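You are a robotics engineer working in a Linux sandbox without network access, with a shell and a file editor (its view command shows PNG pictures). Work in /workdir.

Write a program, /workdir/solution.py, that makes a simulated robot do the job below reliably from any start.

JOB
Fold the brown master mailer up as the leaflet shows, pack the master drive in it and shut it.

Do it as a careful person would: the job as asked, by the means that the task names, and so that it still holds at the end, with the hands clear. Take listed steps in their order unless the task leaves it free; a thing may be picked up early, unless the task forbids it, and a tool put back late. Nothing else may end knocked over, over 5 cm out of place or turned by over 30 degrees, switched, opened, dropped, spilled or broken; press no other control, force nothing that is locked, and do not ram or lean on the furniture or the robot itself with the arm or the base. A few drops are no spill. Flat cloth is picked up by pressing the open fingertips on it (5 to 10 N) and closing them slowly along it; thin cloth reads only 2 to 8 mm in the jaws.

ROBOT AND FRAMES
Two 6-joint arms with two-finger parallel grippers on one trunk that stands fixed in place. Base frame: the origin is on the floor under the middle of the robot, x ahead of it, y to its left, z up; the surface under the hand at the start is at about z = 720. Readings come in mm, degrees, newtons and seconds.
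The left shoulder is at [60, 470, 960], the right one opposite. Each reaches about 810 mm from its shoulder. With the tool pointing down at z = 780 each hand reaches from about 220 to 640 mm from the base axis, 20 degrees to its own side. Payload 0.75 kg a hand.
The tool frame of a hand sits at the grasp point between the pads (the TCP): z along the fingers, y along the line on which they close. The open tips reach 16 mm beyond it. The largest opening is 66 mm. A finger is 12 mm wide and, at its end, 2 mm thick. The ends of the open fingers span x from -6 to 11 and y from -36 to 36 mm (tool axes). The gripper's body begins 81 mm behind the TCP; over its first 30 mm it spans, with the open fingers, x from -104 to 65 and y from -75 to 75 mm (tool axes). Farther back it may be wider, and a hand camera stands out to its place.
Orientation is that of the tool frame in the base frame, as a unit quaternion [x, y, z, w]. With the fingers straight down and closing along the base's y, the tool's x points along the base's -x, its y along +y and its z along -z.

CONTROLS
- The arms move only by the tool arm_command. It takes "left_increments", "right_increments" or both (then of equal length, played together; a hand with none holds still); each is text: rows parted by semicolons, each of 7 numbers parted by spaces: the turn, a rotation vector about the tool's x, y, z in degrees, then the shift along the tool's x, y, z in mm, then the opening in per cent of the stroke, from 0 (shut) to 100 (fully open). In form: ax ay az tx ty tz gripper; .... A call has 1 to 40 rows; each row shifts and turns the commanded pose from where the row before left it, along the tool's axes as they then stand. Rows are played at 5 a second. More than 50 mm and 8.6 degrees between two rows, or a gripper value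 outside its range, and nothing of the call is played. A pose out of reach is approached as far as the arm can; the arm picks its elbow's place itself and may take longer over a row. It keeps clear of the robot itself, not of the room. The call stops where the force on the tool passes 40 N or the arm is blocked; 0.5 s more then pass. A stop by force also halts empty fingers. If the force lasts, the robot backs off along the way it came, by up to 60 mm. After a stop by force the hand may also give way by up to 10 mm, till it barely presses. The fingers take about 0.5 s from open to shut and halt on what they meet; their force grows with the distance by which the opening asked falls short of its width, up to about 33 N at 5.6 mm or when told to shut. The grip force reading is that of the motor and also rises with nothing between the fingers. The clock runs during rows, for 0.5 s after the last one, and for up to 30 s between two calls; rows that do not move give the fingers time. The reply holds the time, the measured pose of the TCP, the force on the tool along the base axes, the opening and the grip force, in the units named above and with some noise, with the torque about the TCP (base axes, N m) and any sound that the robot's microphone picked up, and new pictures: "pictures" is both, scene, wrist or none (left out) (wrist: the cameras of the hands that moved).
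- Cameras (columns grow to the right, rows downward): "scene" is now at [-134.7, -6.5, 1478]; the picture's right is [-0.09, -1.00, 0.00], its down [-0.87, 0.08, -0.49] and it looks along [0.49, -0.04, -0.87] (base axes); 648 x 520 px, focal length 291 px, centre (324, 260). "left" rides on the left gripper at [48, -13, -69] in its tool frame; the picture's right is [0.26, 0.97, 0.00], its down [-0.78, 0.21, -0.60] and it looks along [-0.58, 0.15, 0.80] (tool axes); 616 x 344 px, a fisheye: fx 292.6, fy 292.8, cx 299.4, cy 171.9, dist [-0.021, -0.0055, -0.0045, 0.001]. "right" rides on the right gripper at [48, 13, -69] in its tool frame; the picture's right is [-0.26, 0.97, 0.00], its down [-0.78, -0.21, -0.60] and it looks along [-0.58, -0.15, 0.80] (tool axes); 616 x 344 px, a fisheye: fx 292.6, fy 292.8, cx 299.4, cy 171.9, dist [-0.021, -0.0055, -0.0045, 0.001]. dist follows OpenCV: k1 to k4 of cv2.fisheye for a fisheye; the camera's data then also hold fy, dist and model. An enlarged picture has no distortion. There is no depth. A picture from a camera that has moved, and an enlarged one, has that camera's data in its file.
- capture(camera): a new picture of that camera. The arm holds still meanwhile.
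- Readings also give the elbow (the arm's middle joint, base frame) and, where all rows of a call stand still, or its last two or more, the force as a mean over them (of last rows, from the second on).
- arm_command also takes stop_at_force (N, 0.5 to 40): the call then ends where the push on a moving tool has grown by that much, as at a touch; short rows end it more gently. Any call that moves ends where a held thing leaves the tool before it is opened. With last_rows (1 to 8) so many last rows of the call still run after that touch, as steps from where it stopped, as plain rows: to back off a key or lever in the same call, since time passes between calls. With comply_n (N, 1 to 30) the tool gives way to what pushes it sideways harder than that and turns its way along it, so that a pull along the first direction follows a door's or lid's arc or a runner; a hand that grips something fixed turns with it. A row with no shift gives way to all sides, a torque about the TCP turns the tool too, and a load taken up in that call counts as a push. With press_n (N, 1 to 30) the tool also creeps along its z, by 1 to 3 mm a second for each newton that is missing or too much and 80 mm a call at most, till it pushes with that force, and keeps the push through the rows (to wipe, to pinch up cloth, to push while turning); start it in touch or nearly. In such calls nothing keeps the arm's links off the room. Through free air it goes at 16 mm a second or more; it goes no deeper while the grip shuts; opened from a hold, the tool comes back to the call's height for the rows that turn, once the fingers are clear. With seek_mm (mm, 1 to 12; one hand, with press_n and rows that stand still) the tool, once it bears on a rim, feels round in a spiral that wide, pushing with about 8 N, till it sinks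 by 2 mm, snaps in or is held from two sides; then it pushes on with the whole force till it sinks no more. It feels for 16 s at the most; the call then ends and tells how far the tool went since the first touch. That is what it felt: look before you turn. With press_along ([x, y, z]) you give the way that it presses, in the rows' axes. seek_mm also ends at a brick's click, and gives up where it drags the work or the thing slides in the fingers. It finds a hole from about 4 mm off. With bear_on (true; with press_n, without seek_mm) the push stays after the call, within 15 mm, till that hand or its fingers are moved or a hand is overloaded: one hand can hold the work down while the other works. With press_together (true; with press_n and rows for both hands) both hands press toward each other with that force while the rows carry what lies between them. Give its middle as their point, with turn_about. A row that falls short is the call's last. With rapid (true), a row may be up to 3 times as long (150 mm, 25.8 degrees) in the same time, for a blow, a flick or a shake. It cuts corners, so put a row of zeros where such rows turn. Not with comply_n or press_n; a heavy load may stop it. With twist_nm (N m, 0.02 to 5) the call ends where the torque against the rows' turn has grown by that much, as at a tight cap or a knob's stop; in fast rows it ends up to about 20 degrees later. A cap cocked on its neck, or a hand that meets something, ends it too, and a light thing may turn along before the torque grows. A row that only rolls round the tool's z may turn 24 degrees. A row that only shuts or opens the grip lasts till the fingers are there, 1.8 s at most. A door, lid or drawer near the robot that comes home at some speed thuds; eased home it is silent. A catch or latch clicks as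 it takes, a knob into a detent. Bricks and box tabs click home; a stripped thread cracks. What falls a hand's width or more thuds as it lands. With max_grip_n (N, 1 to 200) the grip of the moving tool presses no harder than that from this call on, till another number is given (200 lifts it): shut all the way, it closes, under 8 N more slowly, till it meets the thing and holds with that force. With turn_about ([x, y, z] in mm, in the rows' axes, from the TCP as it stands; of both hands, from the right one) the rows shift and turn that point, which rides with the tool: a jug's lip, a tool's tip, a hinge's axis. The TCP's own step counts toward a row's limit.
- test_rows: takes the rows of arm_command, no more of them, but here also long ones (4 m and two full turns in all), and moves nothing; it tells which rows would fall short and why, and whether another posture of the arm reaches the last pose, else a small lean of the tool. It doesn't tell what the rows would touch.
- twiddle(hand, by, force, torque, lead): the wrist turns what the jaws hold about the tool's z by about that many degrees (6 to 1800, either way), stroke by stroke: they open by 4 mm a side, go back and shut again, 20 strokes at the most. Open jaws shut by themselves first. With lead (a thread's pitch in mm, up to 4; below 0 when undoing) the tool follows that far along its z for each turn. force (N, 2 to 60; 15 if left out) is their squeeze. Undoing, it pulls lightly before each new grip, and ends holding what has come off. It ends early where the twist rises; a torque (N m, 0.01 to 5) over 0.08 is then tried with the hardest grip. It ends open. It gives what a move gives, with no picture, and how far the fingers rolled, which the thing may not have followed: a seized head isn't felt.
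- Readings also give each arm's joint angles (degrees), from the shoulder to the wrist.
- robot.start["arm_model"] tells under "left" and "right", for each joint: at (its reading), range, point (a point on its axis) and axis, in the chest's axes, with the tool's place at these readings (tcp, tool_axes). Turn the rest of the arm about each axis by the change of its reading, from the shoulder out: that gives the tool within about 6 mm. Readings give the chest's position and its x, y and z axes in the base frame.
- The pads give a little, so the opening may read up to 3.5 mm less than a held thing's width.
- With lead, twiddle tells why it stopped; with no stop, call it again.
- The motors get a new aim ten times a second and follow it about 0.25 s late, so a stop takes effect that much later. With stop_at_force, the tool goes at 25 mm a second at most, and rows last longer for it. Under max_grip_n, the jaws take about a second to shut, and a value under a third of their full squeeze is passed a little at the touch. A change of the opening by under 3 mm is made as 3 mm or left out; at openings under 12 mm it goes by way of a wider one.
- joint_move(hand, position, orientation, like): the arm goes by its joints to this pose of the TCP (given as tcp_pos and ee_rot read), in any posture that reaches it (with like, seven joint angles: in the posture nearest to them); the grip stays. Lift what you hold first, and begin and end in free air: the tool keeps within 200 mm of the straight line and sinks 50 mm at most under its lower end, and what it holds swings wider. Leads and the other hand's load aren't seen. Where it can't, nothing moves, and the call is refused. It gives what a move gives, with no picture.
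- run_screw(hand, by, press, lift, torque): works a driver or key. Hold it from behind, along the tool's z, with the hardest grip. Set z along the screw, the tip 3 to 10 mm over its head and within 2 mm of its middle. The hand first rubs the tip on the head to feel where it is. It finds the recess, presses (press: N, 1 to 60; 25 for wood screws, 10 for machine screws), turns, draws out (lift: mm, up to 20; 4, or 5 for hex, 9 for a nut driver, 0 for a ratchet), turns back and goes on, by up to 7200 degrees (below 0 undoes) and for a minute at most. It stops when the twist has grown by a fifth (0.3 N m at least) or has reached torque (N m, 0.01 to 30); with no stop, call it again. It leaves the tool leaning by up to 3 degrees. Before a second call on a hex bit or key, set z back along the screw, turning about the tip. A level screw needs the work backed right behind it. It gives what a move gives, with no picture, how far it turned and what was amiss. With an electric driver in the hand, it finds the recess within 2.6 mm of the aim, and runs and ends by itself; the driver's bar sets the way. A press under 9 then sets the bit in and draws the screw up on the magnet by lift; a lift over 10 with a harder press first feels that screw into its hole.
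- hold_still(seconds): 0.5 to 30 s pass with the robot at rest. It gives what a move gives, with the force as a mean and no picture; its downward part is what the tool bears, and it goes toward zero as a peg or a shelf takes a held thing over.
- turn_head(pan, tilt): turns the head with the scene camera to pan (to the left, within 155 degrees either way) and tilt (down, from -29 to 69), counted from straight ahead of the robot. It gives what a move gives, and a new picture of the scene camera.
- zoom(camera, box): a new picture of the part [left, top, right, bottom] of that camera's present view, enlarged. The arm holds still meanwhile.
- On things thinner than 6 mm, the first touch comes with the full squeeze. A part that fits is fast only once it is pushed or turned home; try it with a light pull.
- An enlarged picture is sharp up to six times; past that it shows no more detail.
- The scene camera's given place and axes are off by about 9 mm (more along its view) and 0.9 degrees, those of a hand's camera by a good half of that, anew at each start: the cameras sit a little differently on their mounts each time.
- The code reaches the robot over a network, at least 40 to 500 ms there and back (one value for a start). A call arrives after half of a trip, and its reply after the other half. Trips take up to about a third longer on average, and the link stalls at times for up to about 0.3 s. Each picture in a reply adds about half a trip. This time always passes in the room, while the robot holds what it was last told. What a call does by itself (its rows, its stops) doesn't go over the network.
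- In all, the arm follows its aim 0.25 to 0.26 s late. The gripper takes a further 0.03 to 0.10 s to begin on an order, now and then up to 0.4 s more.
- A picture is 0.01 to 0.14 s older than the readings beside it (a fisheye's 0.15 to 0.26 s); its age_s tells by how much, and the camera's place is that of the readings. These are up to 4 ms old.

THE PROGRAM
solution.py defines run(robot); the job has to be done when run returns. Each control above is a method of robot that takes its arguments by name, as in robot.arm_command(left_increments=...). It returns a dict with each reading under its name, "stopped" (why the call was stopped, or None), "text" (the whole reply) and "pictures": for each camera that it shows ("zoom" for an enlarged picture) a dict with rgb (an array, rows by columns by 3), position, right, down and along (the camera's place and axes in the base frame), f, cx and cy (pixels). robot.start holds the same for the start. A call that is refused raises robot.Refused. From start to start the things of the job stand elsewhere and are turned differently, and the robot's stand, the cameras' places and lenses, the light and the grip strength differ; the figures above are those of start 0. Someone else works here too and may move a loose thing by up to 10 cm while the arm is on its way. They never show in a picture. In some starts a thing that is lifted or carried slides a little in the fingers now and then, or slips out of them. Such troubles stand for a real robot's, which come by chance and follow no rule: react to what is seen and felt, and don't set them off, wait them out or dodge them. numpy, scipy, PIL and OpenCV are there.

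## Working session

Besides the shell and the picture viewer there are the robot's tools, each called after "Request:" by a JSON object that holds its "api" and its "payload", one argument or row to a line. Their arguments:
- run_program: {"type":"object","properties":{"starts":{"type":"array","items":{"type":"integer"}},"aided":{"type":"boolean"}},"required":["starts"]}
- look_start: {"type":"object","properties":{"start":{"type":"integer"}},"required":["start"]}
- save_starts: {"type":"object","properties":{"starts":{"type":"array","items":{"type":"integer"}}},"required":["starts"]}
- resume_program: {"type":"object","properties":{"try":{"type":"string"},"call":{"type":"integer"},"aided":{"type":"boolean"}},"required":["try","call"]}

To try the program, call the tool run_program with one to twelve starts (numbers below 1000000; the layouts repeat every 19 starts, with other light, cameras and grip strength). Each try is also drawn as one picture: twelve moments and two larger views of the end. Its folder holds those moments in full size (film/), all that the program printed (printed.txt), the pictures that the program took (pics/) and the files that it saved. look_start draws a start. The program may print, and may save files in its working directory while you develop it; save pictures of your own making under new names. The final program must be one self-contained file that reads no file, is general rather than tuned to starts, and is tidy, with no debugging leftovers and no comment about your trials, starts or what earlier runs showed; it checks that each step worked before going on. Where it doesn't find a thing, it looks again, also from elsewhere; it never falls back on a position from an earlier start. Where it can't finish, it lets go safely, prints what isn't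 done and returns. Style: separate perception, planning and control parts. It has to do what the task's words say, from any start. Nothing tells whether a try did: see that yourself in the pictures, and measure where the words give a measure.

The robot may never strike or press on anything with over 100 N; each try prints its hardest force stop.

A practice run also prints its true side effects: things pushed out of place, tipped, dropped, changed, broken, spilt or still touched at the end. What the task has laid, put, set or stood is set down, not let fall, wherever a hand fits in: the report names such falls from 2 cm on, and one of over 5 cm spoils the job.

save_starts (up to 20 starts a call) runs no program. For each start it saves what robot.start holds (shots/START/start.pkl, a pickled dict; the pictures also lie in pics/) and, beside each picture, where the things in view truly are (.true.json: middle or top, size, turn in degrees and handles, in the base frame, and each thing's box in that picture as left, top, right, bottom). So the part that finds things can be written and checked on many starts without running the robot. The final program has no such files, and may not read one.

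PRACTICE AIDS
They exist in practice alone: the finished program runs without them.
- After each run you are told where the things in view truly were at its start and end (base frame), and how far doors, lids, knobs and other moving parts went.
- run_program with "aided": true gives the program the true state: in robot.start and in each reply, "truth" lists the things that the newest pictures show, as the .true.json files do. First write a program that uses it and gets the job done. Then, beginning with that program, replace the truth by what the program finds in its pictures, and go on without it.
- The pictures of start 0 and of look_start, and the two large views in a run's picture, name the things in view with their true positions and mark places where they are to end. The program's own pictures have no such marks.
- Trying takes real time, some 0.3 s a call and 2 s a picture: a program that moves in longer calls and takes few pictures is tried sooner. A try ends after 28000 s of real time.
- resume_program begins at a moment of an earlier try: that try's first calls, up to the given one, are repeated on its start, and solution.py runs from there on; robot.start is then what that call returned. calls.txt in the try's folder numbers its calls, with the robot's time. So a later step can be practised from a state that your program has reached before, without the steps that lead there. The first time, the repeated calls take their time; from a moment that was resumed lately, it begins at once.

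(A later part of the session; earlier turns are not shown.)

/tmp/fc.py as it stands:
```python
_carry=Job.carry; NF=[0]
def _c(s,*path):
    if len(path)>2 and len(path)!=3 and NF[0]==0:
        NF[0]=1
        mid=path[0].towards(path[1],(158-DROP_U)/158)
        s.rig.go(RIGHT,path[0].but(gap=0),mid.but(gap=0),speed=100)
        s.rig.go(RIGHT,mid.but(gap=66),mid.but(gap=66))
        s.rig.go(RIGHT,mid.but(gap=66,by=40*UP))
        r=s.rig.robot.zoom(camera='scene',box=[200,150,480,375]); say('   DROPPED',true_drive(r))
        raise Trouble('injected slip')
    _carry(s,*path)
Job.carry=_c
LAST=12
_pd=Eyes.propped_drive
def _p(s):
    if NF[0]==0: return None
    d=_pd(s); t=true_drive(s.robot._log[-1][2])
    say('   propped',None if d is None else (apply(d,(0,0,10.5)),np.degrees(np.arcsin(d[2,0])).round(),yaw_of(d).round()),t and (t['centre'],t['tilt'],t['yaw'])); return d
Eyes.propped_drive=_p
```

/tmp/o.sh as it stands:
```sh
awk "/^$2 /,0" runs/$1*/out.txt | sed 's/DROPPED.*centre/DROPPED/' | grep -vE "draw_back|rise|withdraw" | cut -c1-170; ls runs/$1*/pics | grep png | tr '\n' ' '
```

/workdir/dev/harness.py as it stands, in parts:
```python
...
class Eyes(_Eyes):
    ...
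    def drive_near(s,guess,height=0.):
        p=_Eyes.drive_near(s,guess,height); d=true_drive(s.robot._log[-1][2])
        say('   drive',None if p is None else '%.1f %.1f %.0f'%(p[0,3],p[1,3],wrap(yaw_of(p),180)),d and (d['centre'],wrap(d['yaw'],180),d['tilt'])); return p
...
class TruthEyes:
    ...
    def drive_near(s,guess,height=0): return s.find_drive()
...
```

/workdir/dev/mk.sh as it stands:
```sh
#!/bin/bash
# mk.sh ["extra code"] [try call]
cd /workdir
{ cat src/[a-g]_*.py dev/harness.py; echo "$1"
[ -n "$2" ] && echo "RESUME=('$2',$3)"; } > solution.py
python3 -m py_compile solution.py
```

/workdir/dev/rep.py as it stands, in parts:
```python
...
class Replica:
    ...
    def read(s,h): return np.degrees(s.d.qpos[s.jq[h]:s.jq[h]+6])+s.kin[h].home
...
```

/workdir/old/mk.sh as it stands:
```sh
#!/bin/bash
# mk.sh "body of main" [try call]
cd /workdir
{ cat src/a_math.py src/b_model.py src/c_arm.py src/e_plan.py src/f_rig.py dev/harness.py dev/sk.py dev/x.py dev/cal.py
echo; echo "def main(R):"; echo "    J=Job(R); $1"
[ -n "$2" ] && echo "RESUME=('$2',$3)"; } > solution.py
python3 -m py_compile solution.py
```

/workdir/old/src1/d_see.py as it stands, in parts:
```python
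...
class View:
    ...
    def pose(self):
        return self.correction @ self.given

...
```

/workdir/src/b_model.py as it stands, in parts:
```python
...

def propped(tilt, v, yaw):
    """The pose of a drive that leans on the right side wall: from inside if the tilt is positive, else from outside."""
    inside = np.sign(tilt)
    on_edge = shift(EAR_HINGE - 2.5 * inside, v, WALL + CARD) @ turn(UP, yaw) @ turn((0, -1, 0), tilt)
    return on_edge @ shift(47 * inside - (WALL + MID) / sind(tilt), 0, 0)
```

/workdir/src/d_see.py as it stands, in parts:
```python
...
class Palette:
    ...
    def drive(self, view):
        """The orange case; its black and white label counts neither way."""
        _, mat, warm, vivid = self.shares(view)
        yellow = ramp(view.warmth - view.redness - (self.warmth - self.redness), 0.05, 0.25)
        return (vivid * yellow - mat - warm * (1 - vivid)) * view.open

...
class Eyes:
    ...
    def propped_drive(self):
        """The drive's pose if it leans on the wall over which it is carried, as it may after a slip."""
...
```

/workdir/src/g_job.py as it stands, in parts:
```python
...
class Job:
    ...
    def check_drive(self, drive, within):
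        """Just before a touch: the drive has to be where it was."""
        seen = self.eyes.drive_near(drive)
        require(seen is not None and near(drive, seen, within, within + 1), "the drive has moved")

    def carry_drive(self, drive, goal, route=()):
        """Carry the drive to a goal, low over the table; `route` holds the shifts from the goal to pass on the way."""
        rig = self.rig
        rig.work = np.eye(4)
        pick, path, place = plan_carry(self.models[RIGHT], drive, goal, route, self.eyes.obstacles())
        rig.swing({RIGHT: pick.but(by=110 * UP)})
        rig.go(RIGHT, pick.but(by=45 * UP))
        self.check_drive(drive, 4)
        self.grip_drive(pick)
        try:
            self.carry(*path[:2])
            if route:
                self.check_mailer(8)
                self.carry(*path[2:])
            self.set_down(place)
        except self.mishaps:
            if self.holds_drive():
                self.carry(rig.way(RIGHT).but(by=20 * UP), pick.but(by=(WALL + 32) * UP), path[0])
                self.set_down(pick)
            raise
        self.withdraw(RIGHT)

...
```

```bash
cd /workdir; python3 - <<'E'
p='src/g_job.py'; s=open(p).read()
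s=s.replace("""        seen = self.eyes.drive_near(drive)
""","""        seen = self.eyes.drive_near(drive) if drive[2, 2] > 0.99 else self.eyes.propped_drive()
""")
open(p,'w').write(s)
E
dev/mk.sh "$(cat /tmp/fc.py; echo DROP_U=68)" 068_start3019 237; cat dev/harness.py | head -120
```

```text
# ---- development harness: logging, truth-based eyes, record/resume ----
import sys, pickle, time, glob
np.set_printoptions(precision=1,suppress=True,linewidth=220)
_TN={'front':'front wall','back':'back wall','lid':'lid','tuck':'tuck flap','front ear':'front ear','back ear':'back ear','outer':'outer wall','top':'wall top','inner':'inner wall','wing':'lid wing'}
_AB={'front':'F','back':'B','lid':'lid','tuck':'tuck','front ear':'fe','back ear':'be','outer':'o','top':'t','inner':'i','wing':'w'}
def _tn(n): return 'brown master mailer '+(_TN[n] if isinstance(n,str) else HAND[n[1]]+' '+_TN[n[0]])
def ab(n): return _AB[n] if isinstance(n,str) else HAND[n[1]][0]+_AB[n[0]]
def true_angles(r):
    T={x['name']:x for x in r.get('truth',[])}
    return {n:T[_tn(n)]['now'] for n in PANELS if n!='base' and _tn(n) in T}
def true_drive(r):
    for x in r.get('truth',[]):
        if x['name']=='master drive': return x
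def true_pose(r,known={}):
    T={x['name']:x for x in r.get('truth',[])}; A={**known,**true_angles(r)}; P=[];Q=[]; b=T.get('brown master mailer')
    if b: P.append((0,0)); Q.append(b['centre'][:2])
    for n,(par,p,_,_) in PANELS.items():
        if par is None or _tn(n) not in T or n[0]=='wing': continue
        q=par; ok=True
        while q!='base': ok&=q in A; q=PANELS[q][0]
        if ok: P.append(panel_point(par,A,p[0],{'back ear':83.5,'front ear':-83.5}.get(n[0],p[1]),MID)[:2]); Q.append(T[_tn(n)]['pivot'][:2])
    if len(P)<2 and not b: return None
    P=np.array(P,float);Q=np.array(Q,float); p=P-P.mean(0); q=Q-Q.mean(0); y=np.radians(b['yaw']) if b else 0; w=3e3 if b else 0
    yaw=np.degrees(np.arctan2((p[:,0]*q[:,1]-p[:,1]*q[:,0]).sum()+w*np.sin(y),(p*q).sum()+w*np.cos(y)))
    return on_table(*(Q.mean(0)-turn((0,0,1),yaw)[:2,:2]@P.mean(0)),yaw)
OUT=[]; FINE=False; ECHO=False; T00=time.time(); RESUME=None
def say(*a):
    OUT.append(' '.join(str(x) for x in a))
    if ECHO: print(OUT[-1])
    else: open('out.txt','w').write('\n'.join(OUT)+'\n')
class Rec:
    def __init__(s,robot):
        s._r=robot; s.Refused=robot.Refused; s._old=[]; s.rig=None; s.A={}; s.shown={}; s.P=None; s.ptxt=''
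        if RESUME and not ECHO: s._old=pickle.load(open(glob.glob('/workdir/runs/'+RESUME[0]+'*/rec.pkl')[0],'rb'))[:RESUME[1]+1]
        s.start=s._old[0][2] if s._old else robot.start; s._log=[('start',{},s.start)]
    def note(s,i,name,kw,r):
        f=sys._getframe(2)
        while f.f_code.co_name in ('go','swing','together','play','wait','look','locate','picture','<lambda>','_look','track','looking_round'): f=f.f_back
        s.A.update(true_angles(r)); P=true_pose(r,s.A); s.P=s.P if P is None else P; t='%d %.0f %s'%(i,r.get('time',0),f.f_code.co_name if name=='arm_command' else name[:4])
        if s.P is not None:
            b=[x for x in r.get('truth',[]) if x['name']=='brown master mailer']
            p=' (%.0f %.0f %.0f%s)'%(s.P[0,3],s.P[1,3],yaw_of(s.P),' t%g'%b[0]['tilt'] if b and b[0]['tilt'] else '')
            if p!=s.ptxt: t+=p; s.ptxt=p
        for n,a in s.A.items():
            if abs(a-s.shown.get(n,0))>=1.5: t+=' %s=%.0f'%(ab(n),a); s.shown[n]=a
        for sd,h in HAND.items():
            if s.rig and h+'_increments' in kw:
                arm=s.rig.arms[sd]; M=arm.model.chain(arm.joints(r))[0]; I=inverse(s.rig.work if s.P is None else s.P); v=lambda x:' '.join(('%.1f' if FINE else '%.0f')%(a+1e-9) for a in x).replace('-0 ','0 ')
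                t+=' |%s %s e %s F %s o%.0f'%(h[0],v(apply(I@M,arm.way.contact)),v(I[:3,:3]@(apply(M,arm.way.contact)-arm.way.tip)),v(-I[:3,:3]@r[h+'_wrist_force']),r[h+'_opening'])
        x=' '.join(l for l in r.get('text','').split('\n') if not l.startswith(('left_','right_','chest','head','time','left joints allow','right joints allow','stops so far','taken')))
        if name!='zoom': say(t,'' if 'of its own' in x else x[:200])
    def __getattr__(s,name):
        def f(**kw):
            i=len(s._log)
            if i<len(s._old):
                assert s._old[i][0]==name,(i,name,s._old[i][0]); r=s._old[i][2]
                if s._old[i][1]!=kw: say('!! differs',i)
            else:
                try: r=getattr(s._r,name)(**kw)
                except s.Refused as e: r=dict(refused=str(e))
            s._log.append((name,kw,r))
            if 'refused' in r: say('REFUSED',r['refused']); raise s.Refused(r['refused'])
            s.note(i,name,kw,r); return r
        return f

_print=print
def print(*a):
    if ECHO: _print(*a)
    else: say('##',*a); _print(*a)
LOOKS=[]
_Eyes=Eyes
class Eyes(_Eyes):
    def track(s,pose):
        R=s.robot; before=dict(s.angles); worked=dict(s.expected); out=_Eyes.track(s,pose); share,p,A,_=out
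        LOOKS.append(dict(i=len(R._log)-1,pose=pose,before=before,angles={**before,**worked},worked=worked,out=(p,A,share),mount=s.mount,screens=s.screens(),P=R.P,A=dict(R.A),pal=vars(s.palette),clutter=list(s.clutter)))
        if R.P is not None:
            d=inverse(R.P)@p
            say('   see %d sh %.2f d(%.1f %.1f %.1f)'%(len(R._log)-1,share,d[0,3],d[1,3],yaw_of(d)),' '.join('%s %.0f/%.0f'%(ab(n),A[n],R.A.get(n,0)) for n in A if n in worked or (n in('back','lid') and abs(A[n]-R.A.get(n,0))>3)))
        else: say('   see %d sh %.2f (%.0f %.0f %.0f)'%(len(R._log)-1,share,p[0,3],p[1,3],yaw_of(p)),' '.join('%s %.0f'%(ab(n),A[n]) for n in A if n in worked or n in('back','lid')))
        return out
    def measure_by_edge(s,name): _Eyes.measure_by_edge(s,name); say('   edge',ab(name),s.angles[name],s.robot.A.get(name))
    def top_is_even(s):
        r=_Eyes.top_is_even(s); say('   even',r,[round(float(s.view.roughness(apply(s.pose,block(steps(u-4,u+4,2),steps(-42,42,1),[WALL+CARD]))).reshape(5,-1).mean(0).max()),2) for u in (-64,64)]); return r
    def drive_near(s,guess,height=0.):
        p=_Eyes.drive_near(s,guess,height); d=true_drive(s.robot._log[-1][2])
        say('   drive',None if p is None else '%.1f %.1f %.0f'%(p[0,3],p[1,3],wrap(yaw_of(p),180)),d and (d['centre'],wrap(d['yaw'],180),d['tilt'])); return p
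_Cal=Calibration
class Calibration(_Cal):
    def fit(s,reach):
        t=time.process_time(); n=_Cal.fit(s,reach); tips=np.vstack(hand_solids(0)[:2])
        say('   cal',n,s.x,np.array([apply(s.tool(s.x,sd,q),tips)[:,2].min()-z for sd,q,z in s.touches]),'%.1fs'%(time.process_time()-t)); return n
class TruthEyes:
    def __init__(s,robot,screens): s.R=robot; s.pose=None; s.angles={n:0. for n in PANELS if n!='base'}
    def look(s): s.R.capture(camera='scene'); s.angles.update(s.R.A); s.pose=s.R.P
    def expect(s,a): pass
    def measure_by_edge(s,n): pass
    def top_is_even(s): return True
    def crowding(s,p): return 0
    def find_drive(s): d=true_drive(s.R.capture(camera='scene')); return on_table(*d['centre'][:2],d['yaw'])
    def drive_near(s,guess,height=0): return s.find_drive()
    drive_is_inside=_Eyes.drive_is_inside
_Job=Job
class Job(_Job):
    def __init__(s,robot): _Job.__init__(s,robot); robot.rig=s.rig; globals()['J']=s
    def steps(s): return _Job.steps(s)[FIRST:LAST]
FIRST=0; LAST=None
_run=run
def run(robot):
    R=Rec(robot)
    try: _run(R)
    except Exception:
        import traceback; say(traceback.format_exc()); raise
    finally:
        if not ECHO: pickle.dump(R._log,open('rec.pkl','wb')); pickle.dump(LOOKS,open('looks.pkl','wb'))
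```

Request:
{"api": "resume_program", "payload": {
  "try": "068_start3019",
  "call": 237,
  "aided": true
}}

```text
start 3019: the program ran to its end; ended at 656 s after 18 calls; force stops 0; side effects: none; picture: runs/072_start3019/film.png
truly, at the start (base frame, mm): brown master mailer middle [249.0, 205.0, 721.0], turned -124.0 degrees; master drive middle [384.0, -76.0, 730.0], turned -141.0 degrees; brown master mailer inside top [252.0, 203.0, 723.0], turned -124.0 degrees; brown master mailer right lid wing middle [333.0, 33.0, 721.0], turned to 0.0 degrees (shut 90.0, open 0.0); brown master mailer right back ear middle [256.0, 69.0, 721.0], turned to 0.0 degrees (shut 90.0, open 0.0); brown master mailer right wall top middle [168.0, 85.0, 721.0], turned to 0.0 degrees (shut 90.0, open 0.0); brown master mailer right outer wall middle [185.0, 109.0, 721.0], turned to -0.0 degrees (shut 90.0, open 0.0); brown master mailer right inner wall middle [152.0, 60.0, 721.0], turned to 0.0 degrees (shut 90.0, open 0.0); brown master mailer lid middle [386.0, 114.0, 721.0], turned to -0.0 degrees (shut 90.0, open 0.0); brown master mailer back wall middle [318.0, 159.0, 721.0], turned to -0.0 degrees (shut 90.0, open 0.0); brown master mailer tuck flap middle [450.0, 71.0, 721.0], turned to -0.0 degrees (shut 90.0, open 0.0); brown master mailer left inner wall middle [345.0, 350.0, 721.0], turned to 0.0 degrees (shut 90.0, open 0.0); brown master mailer left wall top middle [329.0, 326.0, 721.0], turned to 0.0 degrees (shut 90.0, open 0.0); brown master mailer left front ear middle [242.0, 342.0, 721.0], turned to -0.0 degrees (shut 90.0, open 0.0); brown master mailer left outer wall middle [313.0, 301.0, 721.0], turned to -0.0 degrees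 (shut 90.0, open 0.0); brown master mailer left lid wing middle [440.0, 193.0, 721.0], turned to 0.0 degrees (shut 90.0, open 0.0)
truly, at the end (base frame, mm): brown master mailer middle [344.0, 54.0, 721.0], turned -92.0 degrees; master drive middle [350.0, 47.0, 733.0], turned -85.0 degrees; brown master mailer inside top [348.0, 54.0, 723.0], turned -92.0 degrees; microphone grille middle [220.0, -295.0, 753.0], turned -90.0 degrees; microphone sleeve middle [400.0, -295.0, 768.0], turned -90.0 degrees; microphone capsule middle [310.0, -295.0, 745.0], turned -90.0 degrees; brown master mailer left lid wing middle [427.0, 125.0, 829.0], turned to 98.9 degrees (shut 90.0, open 0.0); brown master mailer left wall top middle [347.0, 139.0, 775.0], turned to 79.9 degrees (shut 90.0, open 0.0); valve microphone chassis middle [330.0, -435.0, 796.0], turned -90.0 degrees; brown master mailer left front ear middle [315.0, 140.0, 747.0], turned to 89.5 degrees (shut 90.0, open 0.0); brown master mailer left outer wall middle [347.0, 143.0, 748.0], turned to 89.6 degrees (shut 90.0, open 0.0); brown master mailer left inner wall middle [347.0, 135.0, 750.0], turned to 99.2 degrees (shut 90.0, open 0.0); brown master mailer left back ear middle [379.0, 138.0, 747.0], turned to 89.5 degrees (shut 90.0, open 0.0); brown master mailer right lid wing middle [422.0, -23.0, 829.0], turned to 98.9 degrees (shut 90.0, open 0.0); brown master mailer right wall top middle [341.0, -31.0, 775.0], turned to 81.1 degrees (shut 90.0, open 0.0); brown master mailer right outer wall middle [341.0, -34.0, 748.0], turned to 89.5 degrees (shut 90.0, open 0.0)
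truly, parts that move: brown master mailer right lid wing turns from 90 (shut) to 0 (open) degrees: 0 at the start, 0 to 98.9 on the way, 98.9 at the end; brown master mailer right back ear turns from 90 (shut) to 0 (open) degrees: 0 at the start, 0 to 89.5 on the way, 89.5 at the end; brown master mailer right wall top turns from 90 (shut) to 0 (open) degrees: 0 at the start, 0 to 81.1 on the way, 81.1 at the end; brown master mailer right outer wall turns from 90 (shut) to 0 (open) degrees: -0 at the start, -0 to 89.5 on the way, 89.5 at the end; brown master mailer right inner wall turns from 90 (shut) to 0 (open) degrees: 0 at the start, 0 to 98 on the way, 98 at the end; brown master mailer lid turns from 90 (shut) to 0 (open) degrees: -0 at the start, -41 to -0 on the way, -40.9 at the end; brown master mailer back wall turns from 90 (shut) to 0 (open) degrees: -0 at the start, -0 to 89.3 on the way, 89.3 at the end; brown master mailer tuck flap turns from 90 (shut) to 0 (open) degrees: -0 at the start, -0 to 66.1 on the way, 66.1 at the end
packing the drive: injected slip
The mailer is folded, packed and shut.
```

```bash
cd /workdir; sh /tmp/o.sh 072 237
```

```text
   see 238 sh 0.89 d(0.9 4.4 0.5) 
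   see 240 sh 0.88 d(0.9 4.4 0.5) 
   drive None ([342.0, -14.0, 767.0], -90.0, 52)
   propped (array([349. , -14. , 765.3]), np.float64(53.0), np.float64(-89.0)) ([342.0, -14.0, 767.0], 52, -90.0)
243 635 carry_drive |r 63 -5 154 e 1 -1 -0 F -6 3 0 o66 
244 636 carry_drive |r 63 -4 87 e 1 0 -3 F 0 1 -2 o66 
   propped (array([348.9, -14.8, 765.6]), np.float64(54.0), np.float64(-93.0)) ([342.0, -14.0, 767.0], 52, -90.0)
246 638 grip_drive |r 63 -2 47 e 1 2 3 F 1 -1 -5 o66 
247 640 grip_drive (351 48 -90) |r 63 0 45 e 1 2 1 F 2 0 -8 o52 
248 642 carry (351 47 -90) |r 87 3 96 e 2 0 -2 F 4 -3 3 o52 
   see 249 sh 0.99 d(1.4 4.3 0.9) 
250 645 carry (351 49 -90) |r 4 8 30 e 2 2 -0 F -3 1 -4 o52 
251 647 set_down (351 56 -90) |r 10 12 13 e 2 5 1 F -2 0 -7 o51 
252 650 set_down (344 54 -92) |r 7 16 118 e 1 2 0 F 1 0 3 o50 
   see 254 sh 0.99 d(0.5 4.6 0.5) 
   drive 354.4 45.5 -84 ([350.0, 47.0, 733.0], -85.0, 0)
## The mailer is folded, packed and shut.
286_zoom.png 288_zoom.png 289_zoom.png 290_zoom.png 294_zoom.png 298_zoom.png 303_zoom.png 304_zoom.png 
```

View /workdir/runs/072_start3019/film.png

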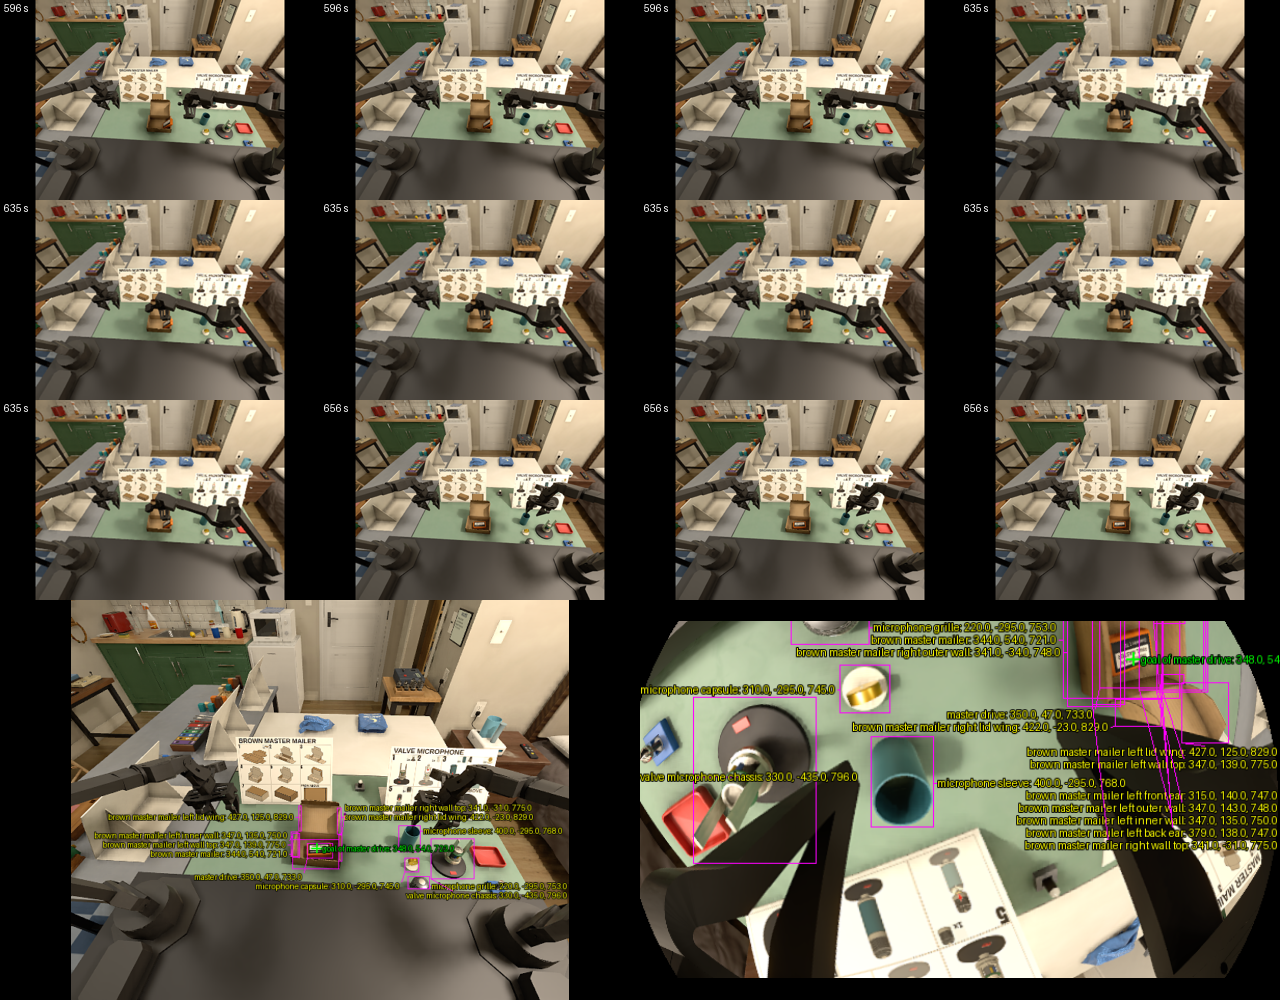

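```bash
cd /workdir; dev/mk.sh "$(cat /tmp/fc.py; echo DROP_U=100)" 059_start3019 225
```

```text
(no output)
```

Request:
{"api": "resume_program", "payload": {
  "try": "059_start3019",
  "call": 225,
  "aided": true
}}

```text
start 3019: the program ran to its end; ended at 634 s after 34 calls; force stops 0; side effects: none; picture: runs/073_start3019/film.png
truly, at the start (base frame, mm): brown master mailer middle [249.0, 205.0, 721.0], turned -124.0 degrees; master drive middle [384.0, -76.0, 730.0], turned -141.0 degrees; brown master mailer inside top [252.0, 203.0, 723.0], turned -124.0 degrees; brown master mailer right lid wing middle [333.0, 33.0, 721.0], turned to 0.0 degrees (shut 90.0, open 0.0); brown master mailer right back ear middle [256.0, 69.0, 721.0], turned to 0.0 degrees (shut 90.0, open 0.0); brown master mailer right wall top middle [168.0, 85.0, 721.0], turned to 0.0 degrees (shut 90.0, open 0.0); brown master mailer right outer wall middle [185.0, 109.0, 721.0], turned to -0.0 degrees (shut 90.0, open 0.0); brown master mailer right inner wall middle [152.0, 60.0, 721.0], turned to 0.0 degrees (shut 90.0, open 0.0); brown master mailer lid middle [386.0, 114.0, 721.0], turned to -0.0 degrees (shut 90.0, open 0.0); brown master mailer back wall middle [318.0, 159.0, 721.0], turned to -0.0 degrees (shut 90.0, open 0.0); brown master mailer tuck flap middle [450.0, 71.0, 721.0], turned to -0.0 degrees (shut 90.0, open 0.0); brown master mailer left inner wall middle [345.0, 350.0, 721.0], turned to 0.0 degrees (shut 90.0, open 0.0); brown master mailer left wall top middle [329.0, 326.0, 721.0], turned to 0.0 degrees (shut 90.0, open 0.0); brown master mailer left front ear middle [242.0, 342.0, 721.0], turned to -0.0 degrees (shut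 90.0, open 0.0); brown master mailer left outer wall middle [313.0, 301.0, 721.0], turned to -0.0 degrees (shut 90.0, open 0.0); brown master mailer left lid wing middle [440.0, 193.0, 721.0], turned to 0.0 degrees (shut 90.0, open 0.0)
truly, at the end (base frame, mm): brown master mailer middle [348.0, 47.0, 721.0], turned -91.0 degrees; master drive middle [346.0, 49.0, 733.0], turned 90.0 degrees; brown master mailer inside top [352.0, 47.0, 723.0], turned -91.0 degrees; microphone grille middle [220.0, -295.0, 753.0], turned -90.0 degrees; microphone sleeve middle [400.0, -295.0, 768.0], turned -90.0 degrees; microphone capsule middle [310.0, -295.0, 745.0], turned -90.0 degrees; brown master mailer left lid wing middle [430.0, 120.0, 829.0], turned to 99.0 degrees (shut 90.0, open 0.0); brown master mailer left wall top middle [349.0, 132.0, 775.0], turned to 79.9 degrees (shut 90.0, open 0.0); valve microphone chassis middle [330.0, -435.0, 796.0], turned -90.0 degrees; brown master mailer left outer wall middle [349.0, 135.0, 748.0], turned to 89.5 degrees (shut 90.0, open 0.0); brown master mailer left inner wall middle [349.0, 128.0, 750.0], turned to 99.2 degrees (shut 90.0, open 0.0); brown master mailer right lid wing middle [428.0, -28.0, 829.0], turned to 99.0 degrees (shut 90.0, open 0.0); brown master mailer right wall top middle [348.0, -39.0, 775.0], turned to 81.1 degrees (shut 90.0, open 0.0); brown master mailer left back ear middle [382.0, 131.0, 747.0], turned to 89.5 degrees (shut 90.0, open 0.0); brown master mailer right outer wall middle [348.0, -42.0, 748.0], turned to 89.5 degrees (shut 90.0, open 0.0); brown master mailer right front ear middle [316.0, -38.0, 747.0], turned to 89.5 degrees (shut 90.0, open 0.0)
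truly, parts that move: brown master mailer right lid wing turns from 90 (shut) to 0 (open) degrees: 0 at the start, 0 to 99 on the way, 99 at the end; brown master mailer right back ear turns from 90 (shut) to 0 (open) degrees: 0 at the start, 0 to 89.5 on the way, 89.5 at the end; brown master mailer right wall top turns from 90 (shut) to 0 (open) degrees: 0 at the start, 0 to 81.1 on the way, 81.1 at the end; brown master mailer right outer wall turns from 90 (shut) to 0 (open) degrees: -0 at the start, -0 to 89.5 on the way, 89.5 at the end; brown master mailer right inner wall turns from 90 (shut) to 0 (open) degrees: 0 at the start, 0 to 98.2 on the way, 98 at the end; brown master mailer lid turns from 90 (shut) to 0 (open) degrees: -0 at the start, -41 to -0 on the way, -41 at the end; brown master mailer back wall turns from 90 (shut) to 0 (open) degrees: -0 at the start, -0 to 89.2 on the way, 89.2 at the end; brown master mailer tuck flap turns from 90 (shut) to 0 (open) degrees: -0 at the start, -0 to 66.1 on the way, 66.1 at the end
packing the drive: injected slip
The mailer is folded, packed and shut.
```

```bash
cd /workdir; sh /tmp/o.sh 073 231; dev/mk.sh "$(cat /tmp/fc.py; echo DROP_U=50)" 059_start3019 225
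```

```text
   see 238 sh 0.99 d(0.9 4.4 0.6) 
   see 240 sh 0.99 d(0.9 4.4 0.6) 
   drive None ([336.0, -140.0, 730.0], 85.0, 180)
   propped None ([336.0, -140.0, 730.0], 180, 85.0)
   drive 343.0 -142.0 85 ([336.0, -140.0, 730.0], 85.0, 180)
   drive 343.0 -141.9 85 ([336.0, -140.0, 730.0], 85.0, 180)
247 612 carry_drive |r 191 -10 117 e 2 -1 1 F -2 3 -1 o66 
248 613 carry_drive |r 190 -11 50 e 0 -2 -1 F 0 -1 -1 o66 
   drive 343.0 -141.8 85 ([336.0, -140.0, 730.0], 85.0, 180)
250 615 grip_drive |r 190 -12 5 e 0 -3 -1 F -2 1 -2 o66 
251 617 grip_drive |r 189 -10 5 e -1 -1 -1 F -2 2 -3 o50 
252 618 carry |r 161 -1 23 e 2 -3 -0 F -2 3 -0 o50 
   see 253 sh 0.98 d(0.6 4.5 0.5) 
254 623 carry |r 2 3 22 e 1 -3 -4 F 0 -1 -1 o50 
255 625 set_down |r 0 4 8 e -1 -1 -1 F 2 -2 -6 o50 
256 628 set_down (348 47 -91) |r 0 10 115 e 1 1 1 F 1 0 2 o50 
   see 258 sh 0.99 d(0.9 4.7 0.4) 
   drive 351.1 47.6 -90 ([346.0, 49.0, 733.0], -90.0, 180)
## The mailer is folded, packed and shut.
270_zoom.png 275_zoom.png 284_zoom.png 286_zoom.png 287_zoom.png 288_zoom.png 289_zoom.png 290_zoom.png 291_zoom.png 292_zoom.png 295_zoom.png 300_zoom.png 305_zoom.png 306_zoom.png 
```

Request:
{"api": "resume_program", "payload": {
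  "try": "059_start3019",
  "call": 225,
  "aided": true
}}

```text
start 3019: the program ran to its end; ended at 663 s after 48 calls; force stops 0; side effects: none; picture: runs/074_start3019/film.png
truly, at the start (base frame, mm): brown master mailer middle [249.0, 205.0, 721.0], turned -124.0 degrees; master drive middle [384.0, -76.0, 730.0], turned -141.0 degrees; brown master mailer inside top [252.0, 203.0, 723.0], turned -124.0 degrees; brown master mailer right lid wing middle [333.0, 33.0, 721.0], turned to 0.0 degrees (shut 90.0, open 0.0); brown master mailer right back ear middle [256.0, 69.0, 721.0], turned to 0.0 degrees (shut 90.0, open 0.0); brown master mailer right wall top middle [168.0, 85.0, 721.0], turned to 0.0 degrees (shut 90.0, open 0.0); brown master mailer right outer wall middle [185.0, 109.0, 721.0], turned to -0.0 degrees (shut 90.0, open 0.0); brown master mailer right inner wall middle [152.0, 60.0, 721.0], turned to 0.0 degrees (shut 90.0, open 0.0); brown master mailer lid middle [386.0, 114.0, 721.0], turned to -0.0 degrees (shut 90.0, open 0.0); brown master mailer back wall middle [318.0, 159.0, 721.0], turned to -0.0 degrees (shut 90.0, open 0.0); brown master mailer tuck flap middle [450.0, 71.0, 721.0], turned to -0.0 degrees (shut 90.0, open 0.0); brown master mailer left inner wall middle [345.0, 350.0, 721.0], turned to 0.0 degrees (shut 90.0, open 0.0); brown master mailer left wall top middle [329.0, 326.0, 721.0], turned to 0.0 degrees (shut 90.0, open 0.0); brown master mailer left front ear middle [242.0, 342.0, 721.0], turned to -0.0 degrees (shut 90.0, open 0.0); brown master mailer left outer wall middle [313.0, 301.0, 721.0], turned to -0.0 degrees (shut 90.0, open 0.0); brown master mailer left lid wing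 middle [440.0, 193.0, 721.0], turned to 0.0 degrees (shut 90.0, open 0.0)
truly, at the end (base frame, mm): brown master mailer middle [344.0, 42.0, 721.0], turned -90.0 degrees; master drive middle [352.0, 45.0, 733.0], turned -88.0 degrees; brown master mailer inside top [348.0, 42.0, 723.0], turned -90.0 degrees; microphone sleeve middle [400.0, -295.0, 768.0], turned -90.0 degrees; microphone grille middle [220.0, -295.0, 753.0], turned -90.0 degrees; microphone capsule middle [310.0, -295.0, 745.0], turned -90.0 degrees; brown master mailer left lid wing middle [423.0, 117.0, 830.0], turned to 98.9 degrees (shut 90.0, open 0.0); brown master mailer left wall top middle [344.0, 128.0, 775.0], turned to 79.9 degrees (shut 90.0, open 0.0); valve microphone chassis middle [330.0, -435.0, 796.0], turned -90.0 degrees; brown master mailer right lid wing middle [423.0, -31.0, 830.0], turned to 98.8 degrees (shut 90.0, open 0.0); brown master mailer right wall top middle [344.0, -43.0, 775.0], turned to 81.0 degrees (shut 90.0, open 0.0); brown master mailer left outer wall middle [344.0, 131.0, 748.0], turned to 89.5 degrees (shut 90.0, open 0.0); brown master mailer left front ear middle [312.0, 128.0, 747.0], turned to 89.5 degrees (shut 90.0, open 0.0); brown master mailer left inner wall middle [344.0, 124.0, 750.0], turned to 99.2 degrees (shut 90.0, open 0.0); brown master mailer left back ear middle [376.0, 128.0, 747.0], turned to 89.5 degrees (shut 90.0, open 0.0); brown master mailer right outer wall middle [344.0, -46.0, 748.0], turned to 89.5 degrees (shut 90.0, open 0.0)
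truly, parts that move: brown master mailer right lid wing turns from 90 (shut) to 0 (open) degrees: 0 at the start, 0 to 99 on the way, 98.8 at the end; brown master mailer right back ear turns from 90 (shut) to 0 (open) degrees: 0 at the start, 0 to 89.5 on the way, 89.5 at the end; brown master mailer right wall top turns from 90 (shut) to 0 (open) degrees: 0 at the start, 0 to 81 on the way, 81 at the end; brown master mailer right outer wall turns from 90 (shut) to 0 (open) degrees: -0 at the start, -0 to 89.5 on the way, 89.5 at the end; brown master mailer right inner wall turns from 90 (shut) to 0 (open) degrees: 0 at the start, 0 to 98.2 on the way, 98.2 at the end; brown master mailer lid turns from 90 (shut) to 0 (open) degrees: -0 at the start, -41 to -0 on the way, -39.8 at the end; brown master mailer back wall turns from 90 (shut) to 0 (open) degrees: -0 at the start, -0 to 89.4 on the way, 89.4 at the end; brown master mailer tuck flap turns from 90 (shut) to 0 (open) degrees: -0 at the start, -0 to 66.1 on the way, 66.1 at the end
packing the drive: injected slip
packing the drive: the drive has moved
The mailer is folded, packed and shut.
```

```bash
cd /workdir; sh /tmp/o.sh 074 231
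```

```text
   see 238 sh 0.91 d(0.8 4.6 0.6) 
   see 240 sh 0.91 d(0.9 4.6 0.6) 
   drive None ([340.0, -1.0, 762.0], -90.0, 40)
   propped (array([346.9,  -1.9, 760.3]), np.float64(41.0), np.float64(-89.0)) ([340.0, -1.0, 762.0], 40, -90.0)
243 610 carry_drive |r 52 -6 149 e 2 -1 -1 F -4 2 0 o66 
244 611 carry_drive |r 50 -5 82 e 1 0 -3 F 1 0 -1 o66 
   propped None ([340.0, -1.0, 762.0], 40, -90.0)
## packing the drive: the drive has moved
   see 254 sh 0.90 d(0.9 4.6 0.6) 
   see 256 sh 0.91 d(0.9 4.6 0.6) 
   drive None ([340.0, -1.0, 762.0], -90.0, 40)
   propped (array([346.9,  -1.9, 760.3]), np.float64(41.0), np.float64(-89.0)) ([340.0, -1.0, 762.0], 40, -90.0)
259 637 carry_drive |r 50 -4 151 e 1 1 1 F -5 3 1 o66 
260 638 carry_drive |r 52 -4 84 e 2 1 -1 F 1 1 -2 o66 
   propped (array([348.2,  -1.6, 760.1]), np.float64(41.0), np.float64(-92.0)) ([340.0, -1.0, 762.0], 40, -90.0)
262 640 grip_drive |r 51 -1 44 e 1 4 4 F -2 0 -8 o66 
263 642 grip_drive (349 46 -90) |r 48 -3 45 e -1 4 6 F 0 -1 -9 o66 
264 644 grip_drive (350 46 -89) |r 49 2 38 e 1 1 -2 F 1 0 -1 o66 
265 646 grip_drive (354 46 -87) |r 49 -4 38 e 1 1 -3 F -2 1 -4 o51 
266 648 carry (352 42 -87) |r 82 -3 95 e 2 0 -3 F 3 -2 3 o51 
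   see 267 sh 0.93 d(1.3 4.2 0.7) 
268 651 carry (350 42 -88) |r 0 8 23 e 4 0 -7 F -4 3 0 o51 
269 653 set_down (351 45 -88) |r -3 13 18 e -2 6 5 F -1 -1 -9 o51 
270 656 set_down (344 43 -90) F=89 |r -3 13 118 e 1 0 0 F 0 0 3 o50 
   see 272 sh 0.99 d(1.0 4.6 0.6) 
   drive 356.0 43.4 -87 ([352.0, 45.0, 733.0], -88.0, 0)
## The mailer is folded, packed and shut.
270_zoom.png 274_zoom.png 284_zoom.png 286_zoom.png 287_zoom.png 288_zoom.png 291_zoom.png 301_zoom.png 303_zoom.png 304_zoom.png 305_zoom.png 308_zoom.png 314_zoom.png 320_zoom.png 321_zoom.png 
```

```bash
cd /workdir; python3 - <<'E'
p='src/g_job.py'; s=open(p).read()
s=s.replace("""        seen = self.eyes.drive_near(drive) if drive[2, 2] > 0.99 else self.eyes.propped_drive()
""","""        seen = self.eyes.drive_near(drive)
""")
s=s.replace("""        self.check_drive(drive, 4)
""","""        if is_level(drive):
            self.check_drive(drive, 4)
""")
open(p,'w').write(s)
p='src/b_model.py'; s=open(p).read()
s=s.replace("""def propped(tilt""","""def is_level(pose):
    return pose[2, 2] > 0.99


def propped(tilt""")
open(p,'w').write(s)
E
tail -c 200 src/b_model.py | cat -A | tail -4
dev/mk.sh "$(cat /tmp/fc.py; echo DROP_U=84)" 059_start3019 225
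```

```text
nside = np.sign(tilt)$
    on_edge = shift(EAR_HINGE - 2.5 * inside, v, WALL + CARD) @ turn(UP, yaw) @ turn((0, -1, 0), tilt)$
    return on_edge @ shift(47 * inside - (WALL + MID) / sind(tilt), 0, 0)$
$
```

Request:
{"api": "resume_program", "payload": {
  "try": "059_start3019",
  "call": 225,
  "aided": true
}}

```text
start 3019: the program ran to its end; ended at 604 s after 16 calls; force stops 0; side effects: none; picture: runs/075_start3019/film.png
truly, at the start (base frame, mm): brown master mailer middle [249.0, 205.0, 721.0], turned -124.0 degrees; master drive middle [384.0, -76.0, 730.0], turned -141.0 degrees; brown master mailer inside top [252.0, 203.0, 723.0], turned -124.0 degrees; brown master mailer right lid wing middle [333.0, 33.0, 721.0], turned to 0.0 degrees (shut 90.0, open 0.0); brown master mailer right back ear middle [256.0, 69.0, 721.0], turned to 0.0 degrees (shut 90.0, open 0.0); brown master mailer right wall top middle [168.0, 85.0, 721.0], turned to 0.0 degrees (shut 90.0, open 0.0); brown master mailer right outer wall middle [185.0, 109.0, 721.0], turned to -0.0 degrees (shut 90.0, open 0.0); brown master mailer right inner wall middle [152.0, 60.0, 721.0], turned to 0.0 degrees (shut 90.0, open 0.0); brown master mailer lid middle [386.0, 114.0, 721.0], turned to -0.0 degrees (shut 90.0, open 0.0); brown master mailer back wall middle [318.0, 159.0, 721.0], turned to -0.0 degrees (shut 90.0, open 0.0); brown master mailer tuck flap middle [450.0, 71.0, 721.0], turned to -0.0 degrees (shut 90.0, open 0.0); brown master mailer left inner wall middle [345.0, 350.0, 721.0], turned to 0.0 degrees (shut 90.0, open 0.0); brown master mailer left wall top middle [329.0, 326.0, 721.0], turned to 0.0 degrees (shut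 90.0, open 0.0); brown master mailer left front ear middle [242.0, 342.0, 721.0], turned to -0.0 degrees (shut 90.0, open 0.0); brown master mailer left outer wall middle [313.0, 301.0, 721.0], turned to -0.0 degrees (shut 90.0, open 0.0); brown master mailer left lid wing middle [440.0, 193.0, 721.0], turned to 0.0 degrees (shut 90.0, open 0.0)
truly, at the end (base frame, mm): brown master mailer middle [352.0, 48.0, 721.0], turned -90.0 degrees; master drive middle [341.0, 59.0, 733.0], turned 90.0 degrees; brown master mailer inside top [356.0, 48.0, 723.0], turned -90.0 degrees; microphone grille middle [220.0, -295.0, 753.0], turned -90.0 degrees; microphone sleeve middle [400.0, -295.0, 768.0], turned -90.0 degrees; microphone capsule middle [310.0, -295.0, 745.0], turned -90.0 degrees; brown master mailer left lid wing middle [432.0, 122.0, 829.0], turned to 99.0 degrees (shut 90.0, open 0.0); brown master mailer left wall top middle [352.0, 133.0, 775.0], turned to 79.9 degrees (shut 90.0, open 0.0); valve microphone chassis middle [330.0, -435.0, 796.0], turned -90.0 degrees; brown master mailer left outer wall middle [352.0, 136.0, 748.0], turned to 89.6 degrees (shut 90.0, open 0.0); brown master mailer left inner wall middle [352.0, 129.0, 750.0], turned to 99.2 degrees (shut 90.0, open 0.0); brown master mailer left back ear middle [384.0, 133.0, 747.0], turned to 89.5 degrees (shut 90.0, open 0.0); brown master mailer right wall top middle [352.0, -37.0, 775.0], turned to 81.6 degrees (shut 90.0, open 0.0); brown master mailer right lid wing middle [433.0, -26.0, 829.0], turned to 99.0 degrees (shut 90.0, open 0.0); brown master mailer right outer wall middle [352.0, -41.0, 748.0], turned to 89.5 degrees (shut 90.0, open 0.0); brown master mailer right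 inner wall middle [352.0, -33.0, 749.0], turned to 97.6 degrees (shut 90.0, open 0.0)
truly, parts that move: brown master mailer right lid wing turns from 90 (shut) to 0 (open) degrees: 0 at the start, 0 to 99 on the way, 99 at the end; brown master mailer right back ear turns from 90 (shut) to 0 (open) degrees: 0 at the start, 0 to 89.5 on the way, 89.5 at the end; brown master mailer right wall top turns from 90 (shut) to 0 (open) degrees: 0 at the start, 0 to 81.6 on the way, 81.6 at the end; brown master mailer right outer wall turns from 90 (shut) to 0 (open) degrees: -0 at the start, -0 to 89.5 on the way, 89.5 at the end; brown master mailer right inner wall turns from 90 (shut) to 0 (open) degrees: 0 at the start, 0 to 98.2 on the way, 97.6 at the end; brown master mailer lid turns from 90 (shut) to 0 (open) degrees: -0 at the start, -41 to -0 on the way, -41 at the end; brown master mailer back wall turns from 90 (shut) to 0 (open) degrees: -0 at the start, -0 to 89.2 on the way, 89.2 at the end; brown master mailer tuck flap turns from 90 (shut) to 0 (open) degrees: -0 at the start, -0 to 66.1 on the way, 66.1 at the end
packing the drive: injected slip
The mailer is folded, packed and shut.
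```

```bash
cd /workdir; sh /tmp/o.sh 075 231; dev/mk.sh "$(cat /tmp/fc.py; echo DROP_U=128)" 059_start3019 225
```

```text
   see 238 sh 0.99 d(1.0 4.4 0.6) 
   see 240 sh 0.99 d(1.1 4.4 0.7) 
   drive 345.6 57.5 -89 ([341.0, 59.0, 733.0], -90.0, 180)
## The mailer is folded, packed and shut.
270_zoom.png 275_zoom.png 284_zoom.png 286_zoom.png 287_zoom.png 
```

Request:
{"api": "resume_program", "payload": {
  "try": "059_start3019",
  "call": 225,
  "aided": true
}}

```text
start 3019: the program ran to its end; ended at 630 s after 29 calls; force stops 0; side effects: none; picture: runs/076_start3019/film.png
truly, at the start (base frame, mm): brown master mailer middle [249.0, 205.0, 721.0], turned -124.0 degrees; master drive middle [384.0, -76.0, 730.0], turned -141.0 degrees; brown master mailer inside top [252.0, 203.0, 723.0], turned -124.0 degrees; brown master mailer right lid wing middle [333.0, 33.0, 721.0], turned to 0.0 degrees (shut 90.0, open 0.0); brown master mailer right back ear middle [256.0, 69.0, 721.0], turned to 0.0 degrees (shut 90.0, open 0.0); brown master mailer right wall top middle [168.0, 85.0, 721.0], turned to 0.0 degrees (shut 90.0, open 0.0); brown master mailer right outer wall middle [185.0, 109.0, 721.0], turned to -0.0 degrees (shut 90.0, open 0.0); brown master mailer right inner wall middle [152.0, 60.0, 721.0], turned to 0.0 degrees (shut 90.0, open 0.0); brown master mailer lid middle [386.0, 114.0, 721.0], turned to -0.0 degrees (shut 90.0, open 0.0); brown master mailer back wall middle [318.0, 159.0, 721.0], turned to -0.0 degrees (shut 90.0, open 0.0); brown master mailer tuck flap middle [450.0, 71.0, 721.0], turned to -0.0 degrees (shut 90.0, open 0.0); brown master mailer left inner wall middle [345.0, 350.0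, 721.0], turned to 0.0 degrees (shut 90.0, open 0.0); brown master mailer left wall top middle [329.0, 326.0, 721.0], turned to 0.0 degrees (shut 90.0, open 0.0); brown master mailer left front ear middle [242.0, 342.0, 721.0], turned to -0.0 degrees (shut 90.0, open 0.0); brown master mailer left outer wall middle [313.0, 301.0, 721.0], turned to -0.0 degrees (shut 90.0, open 0.0); brown master mailer left lid wing middle [440.0, 193.0, 721.0], turned to 0.0 degrees (shut 90.0, open 0.0)
truly, at the end (base frame, mm): brown master mailer middle [350.0, 51.0, 721.0], turned -91.0 degrees; master drive middle [347.0, 49.0, 733.0], turned -90.0 degrees; brown master mailer inside top [354.0, 51.0, 723.0], turned -91.0 degrees; microphone grille middle [220.0, -295.0, 753.0], turned -90.0 degrees; microphone sleeve middle [400.0, -295.0, 768.0], turned -90.0 degrees; microphone capsule middle [310.0, -295.0, 745.0], turned -90.0 degrees; brown master mailer left lid wing middle [432.0, 124.0, 829.0], turned to 99.0 degrees (shut 90.0, open 0.0); brown master mailer left wall top middle [351.0, 137.0, 775.0], turned to 79.9 degrees (shut 90.0, open 0.0); valve microphone chassis middle [330.0, -435.0, 796.0], turned -90.0 degrees; brown master mailer left outer wall middle [351.0, 140.0, 748.0], turned to 89.5 degrees (shut 90.0, open 0.0); brown master mailer left inner wall middle [351.0, 133.0, 750.0], turned to 99.2 degrees (shut 90.0, open 0.0); brown master mailer left back ear middle [383.0, 136.0, 747.0], turned to 89.5 degrees (shut 90.0, open 0.0); brown master mailer right lid wing middle [429.0, -24.0, 829.0], turned to 98.9 degrees (shut 90.0, open 0.0); brown master mailer right wall top middle [349.0, -34.0, 775.0], turned to 80.9 degrees (shut 90.0, open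 0.0); brown master mailer right outer wall middle [349.0, -37.0, 748.0], turned to 89.5 degrees (shut 90.0, open 0.0); brown master mailer right inner wall middle [349.0, -30.0, 750.0], turned to 98.2 degrees (shut 90.0, open 0.0)
truly, parts that move: brown master mailer right lid wing turns from 90 (shut) to 0 (open) degrees: 0 at the start, 0 to 99 on the way, 98.9 at the end; brown master mailer right back ear turns from 90 (shut) to 0 (open) degrees: 0 at the start, 0 to 89.5 on the way, 89.5 at the end; brown master mailer right wall top turns from 90 (shut) to 0 (open) degrees: 0 at the start, 0 to 80.9 on the way, 80.9 at the end; brown master mailer right outer wall turns from 90 (shut) to 0 (open) degrees: -0 at the start, -0 to 89.5 on the way, 89.5 at the end; brown master mailer right inner wall turns from 90 (shut) to 0 (open) degrees: 0 at the start, 0 to 98.2 on the way, 98.2 at the end; brown master mailer lid turns from 90 (shut) to 0 (open) degrees: -0 at the start, -41 to -0 on the way, -40.9 at the end; brown master mailer back wall turns from 90 (shut) to 0 (open) degrees: -0 at the start, -0 to 89.2 on the way, 89.2 at the end; brown master mailer tuck flap turns from 90 (shut) to 0 (open) degrees: -0 at the start, -0 to 66.1 on the way, 66.1 at the end
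packing the drive: injected slip
The mailer is folded, packed and shut.
```

```bash
cd /workdir; sh /tmp/o.sh 076 231
```

```text
   see 238 sh 0.88 d(1.0 4.5 0.6) 
   see 240 sh 0.87 d(1.0 4.5 0.6) 
   drive None ([343.0, -84.0, 756.0], -90.0, 36)
   propped (array([349.3, -85.1, 756.8]), np.float64(-35.0), np.float64(-90.0)) ([343.0, -84.0, 756.0], 36, -90.0)
243 608 carry_drive |r 133 -3 144 e 1 0 1 F -1 2 -0 o66 
244 609 carry_drive |r 132 -3 76 e 0 0 -2 F 1 -1 -1 o66 
245 611 grip_drive |r 132 -5 32 e 0 -2 -1 F -1 1 -3 o66 
246 613 grip_drive (351 50 -90) |r 132 -2 32 e 0 -1 -1 F -2 1 -1 o50 
247 615 carry |r 87 1 94 e 1 -1 -0 F -3 2 1 o50 
   see 248 sh 0.98 d(1.1 4.4 0.7) 
249 618 carry |r 3 5 23 e 2 -1 -3 F 0 0 -0 o50 
250 620 set_down (353 52 -90) |r 3 5 8 e 0 0 -1 F -2 2 -6 o50 
251 623 set_down (350 51 -91) |r 3 8 115 e 0 0 1 F 1 -1 2 o50 
   see 253 sh 0.99 d(0.7 4.7 0.5) 
   drive 352.7 46.9 -89 ([347.0, 49.0, 733.0], -90.0, 0)
## The mailer is folded, packed and shut.
270_zoom.png 274_zoom.png 284_zoom.png 286_zoom.png 287_zoom.png 288_zoom.png 294_zoom.png 300_zoom.png 301_zoom.png 
```

```bash
cd /workdir; dev/mk.sh "$(cat /tmp/fc.py; echo DROP_U=143)" 059_start3019 225
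```

```text
(no output)
```

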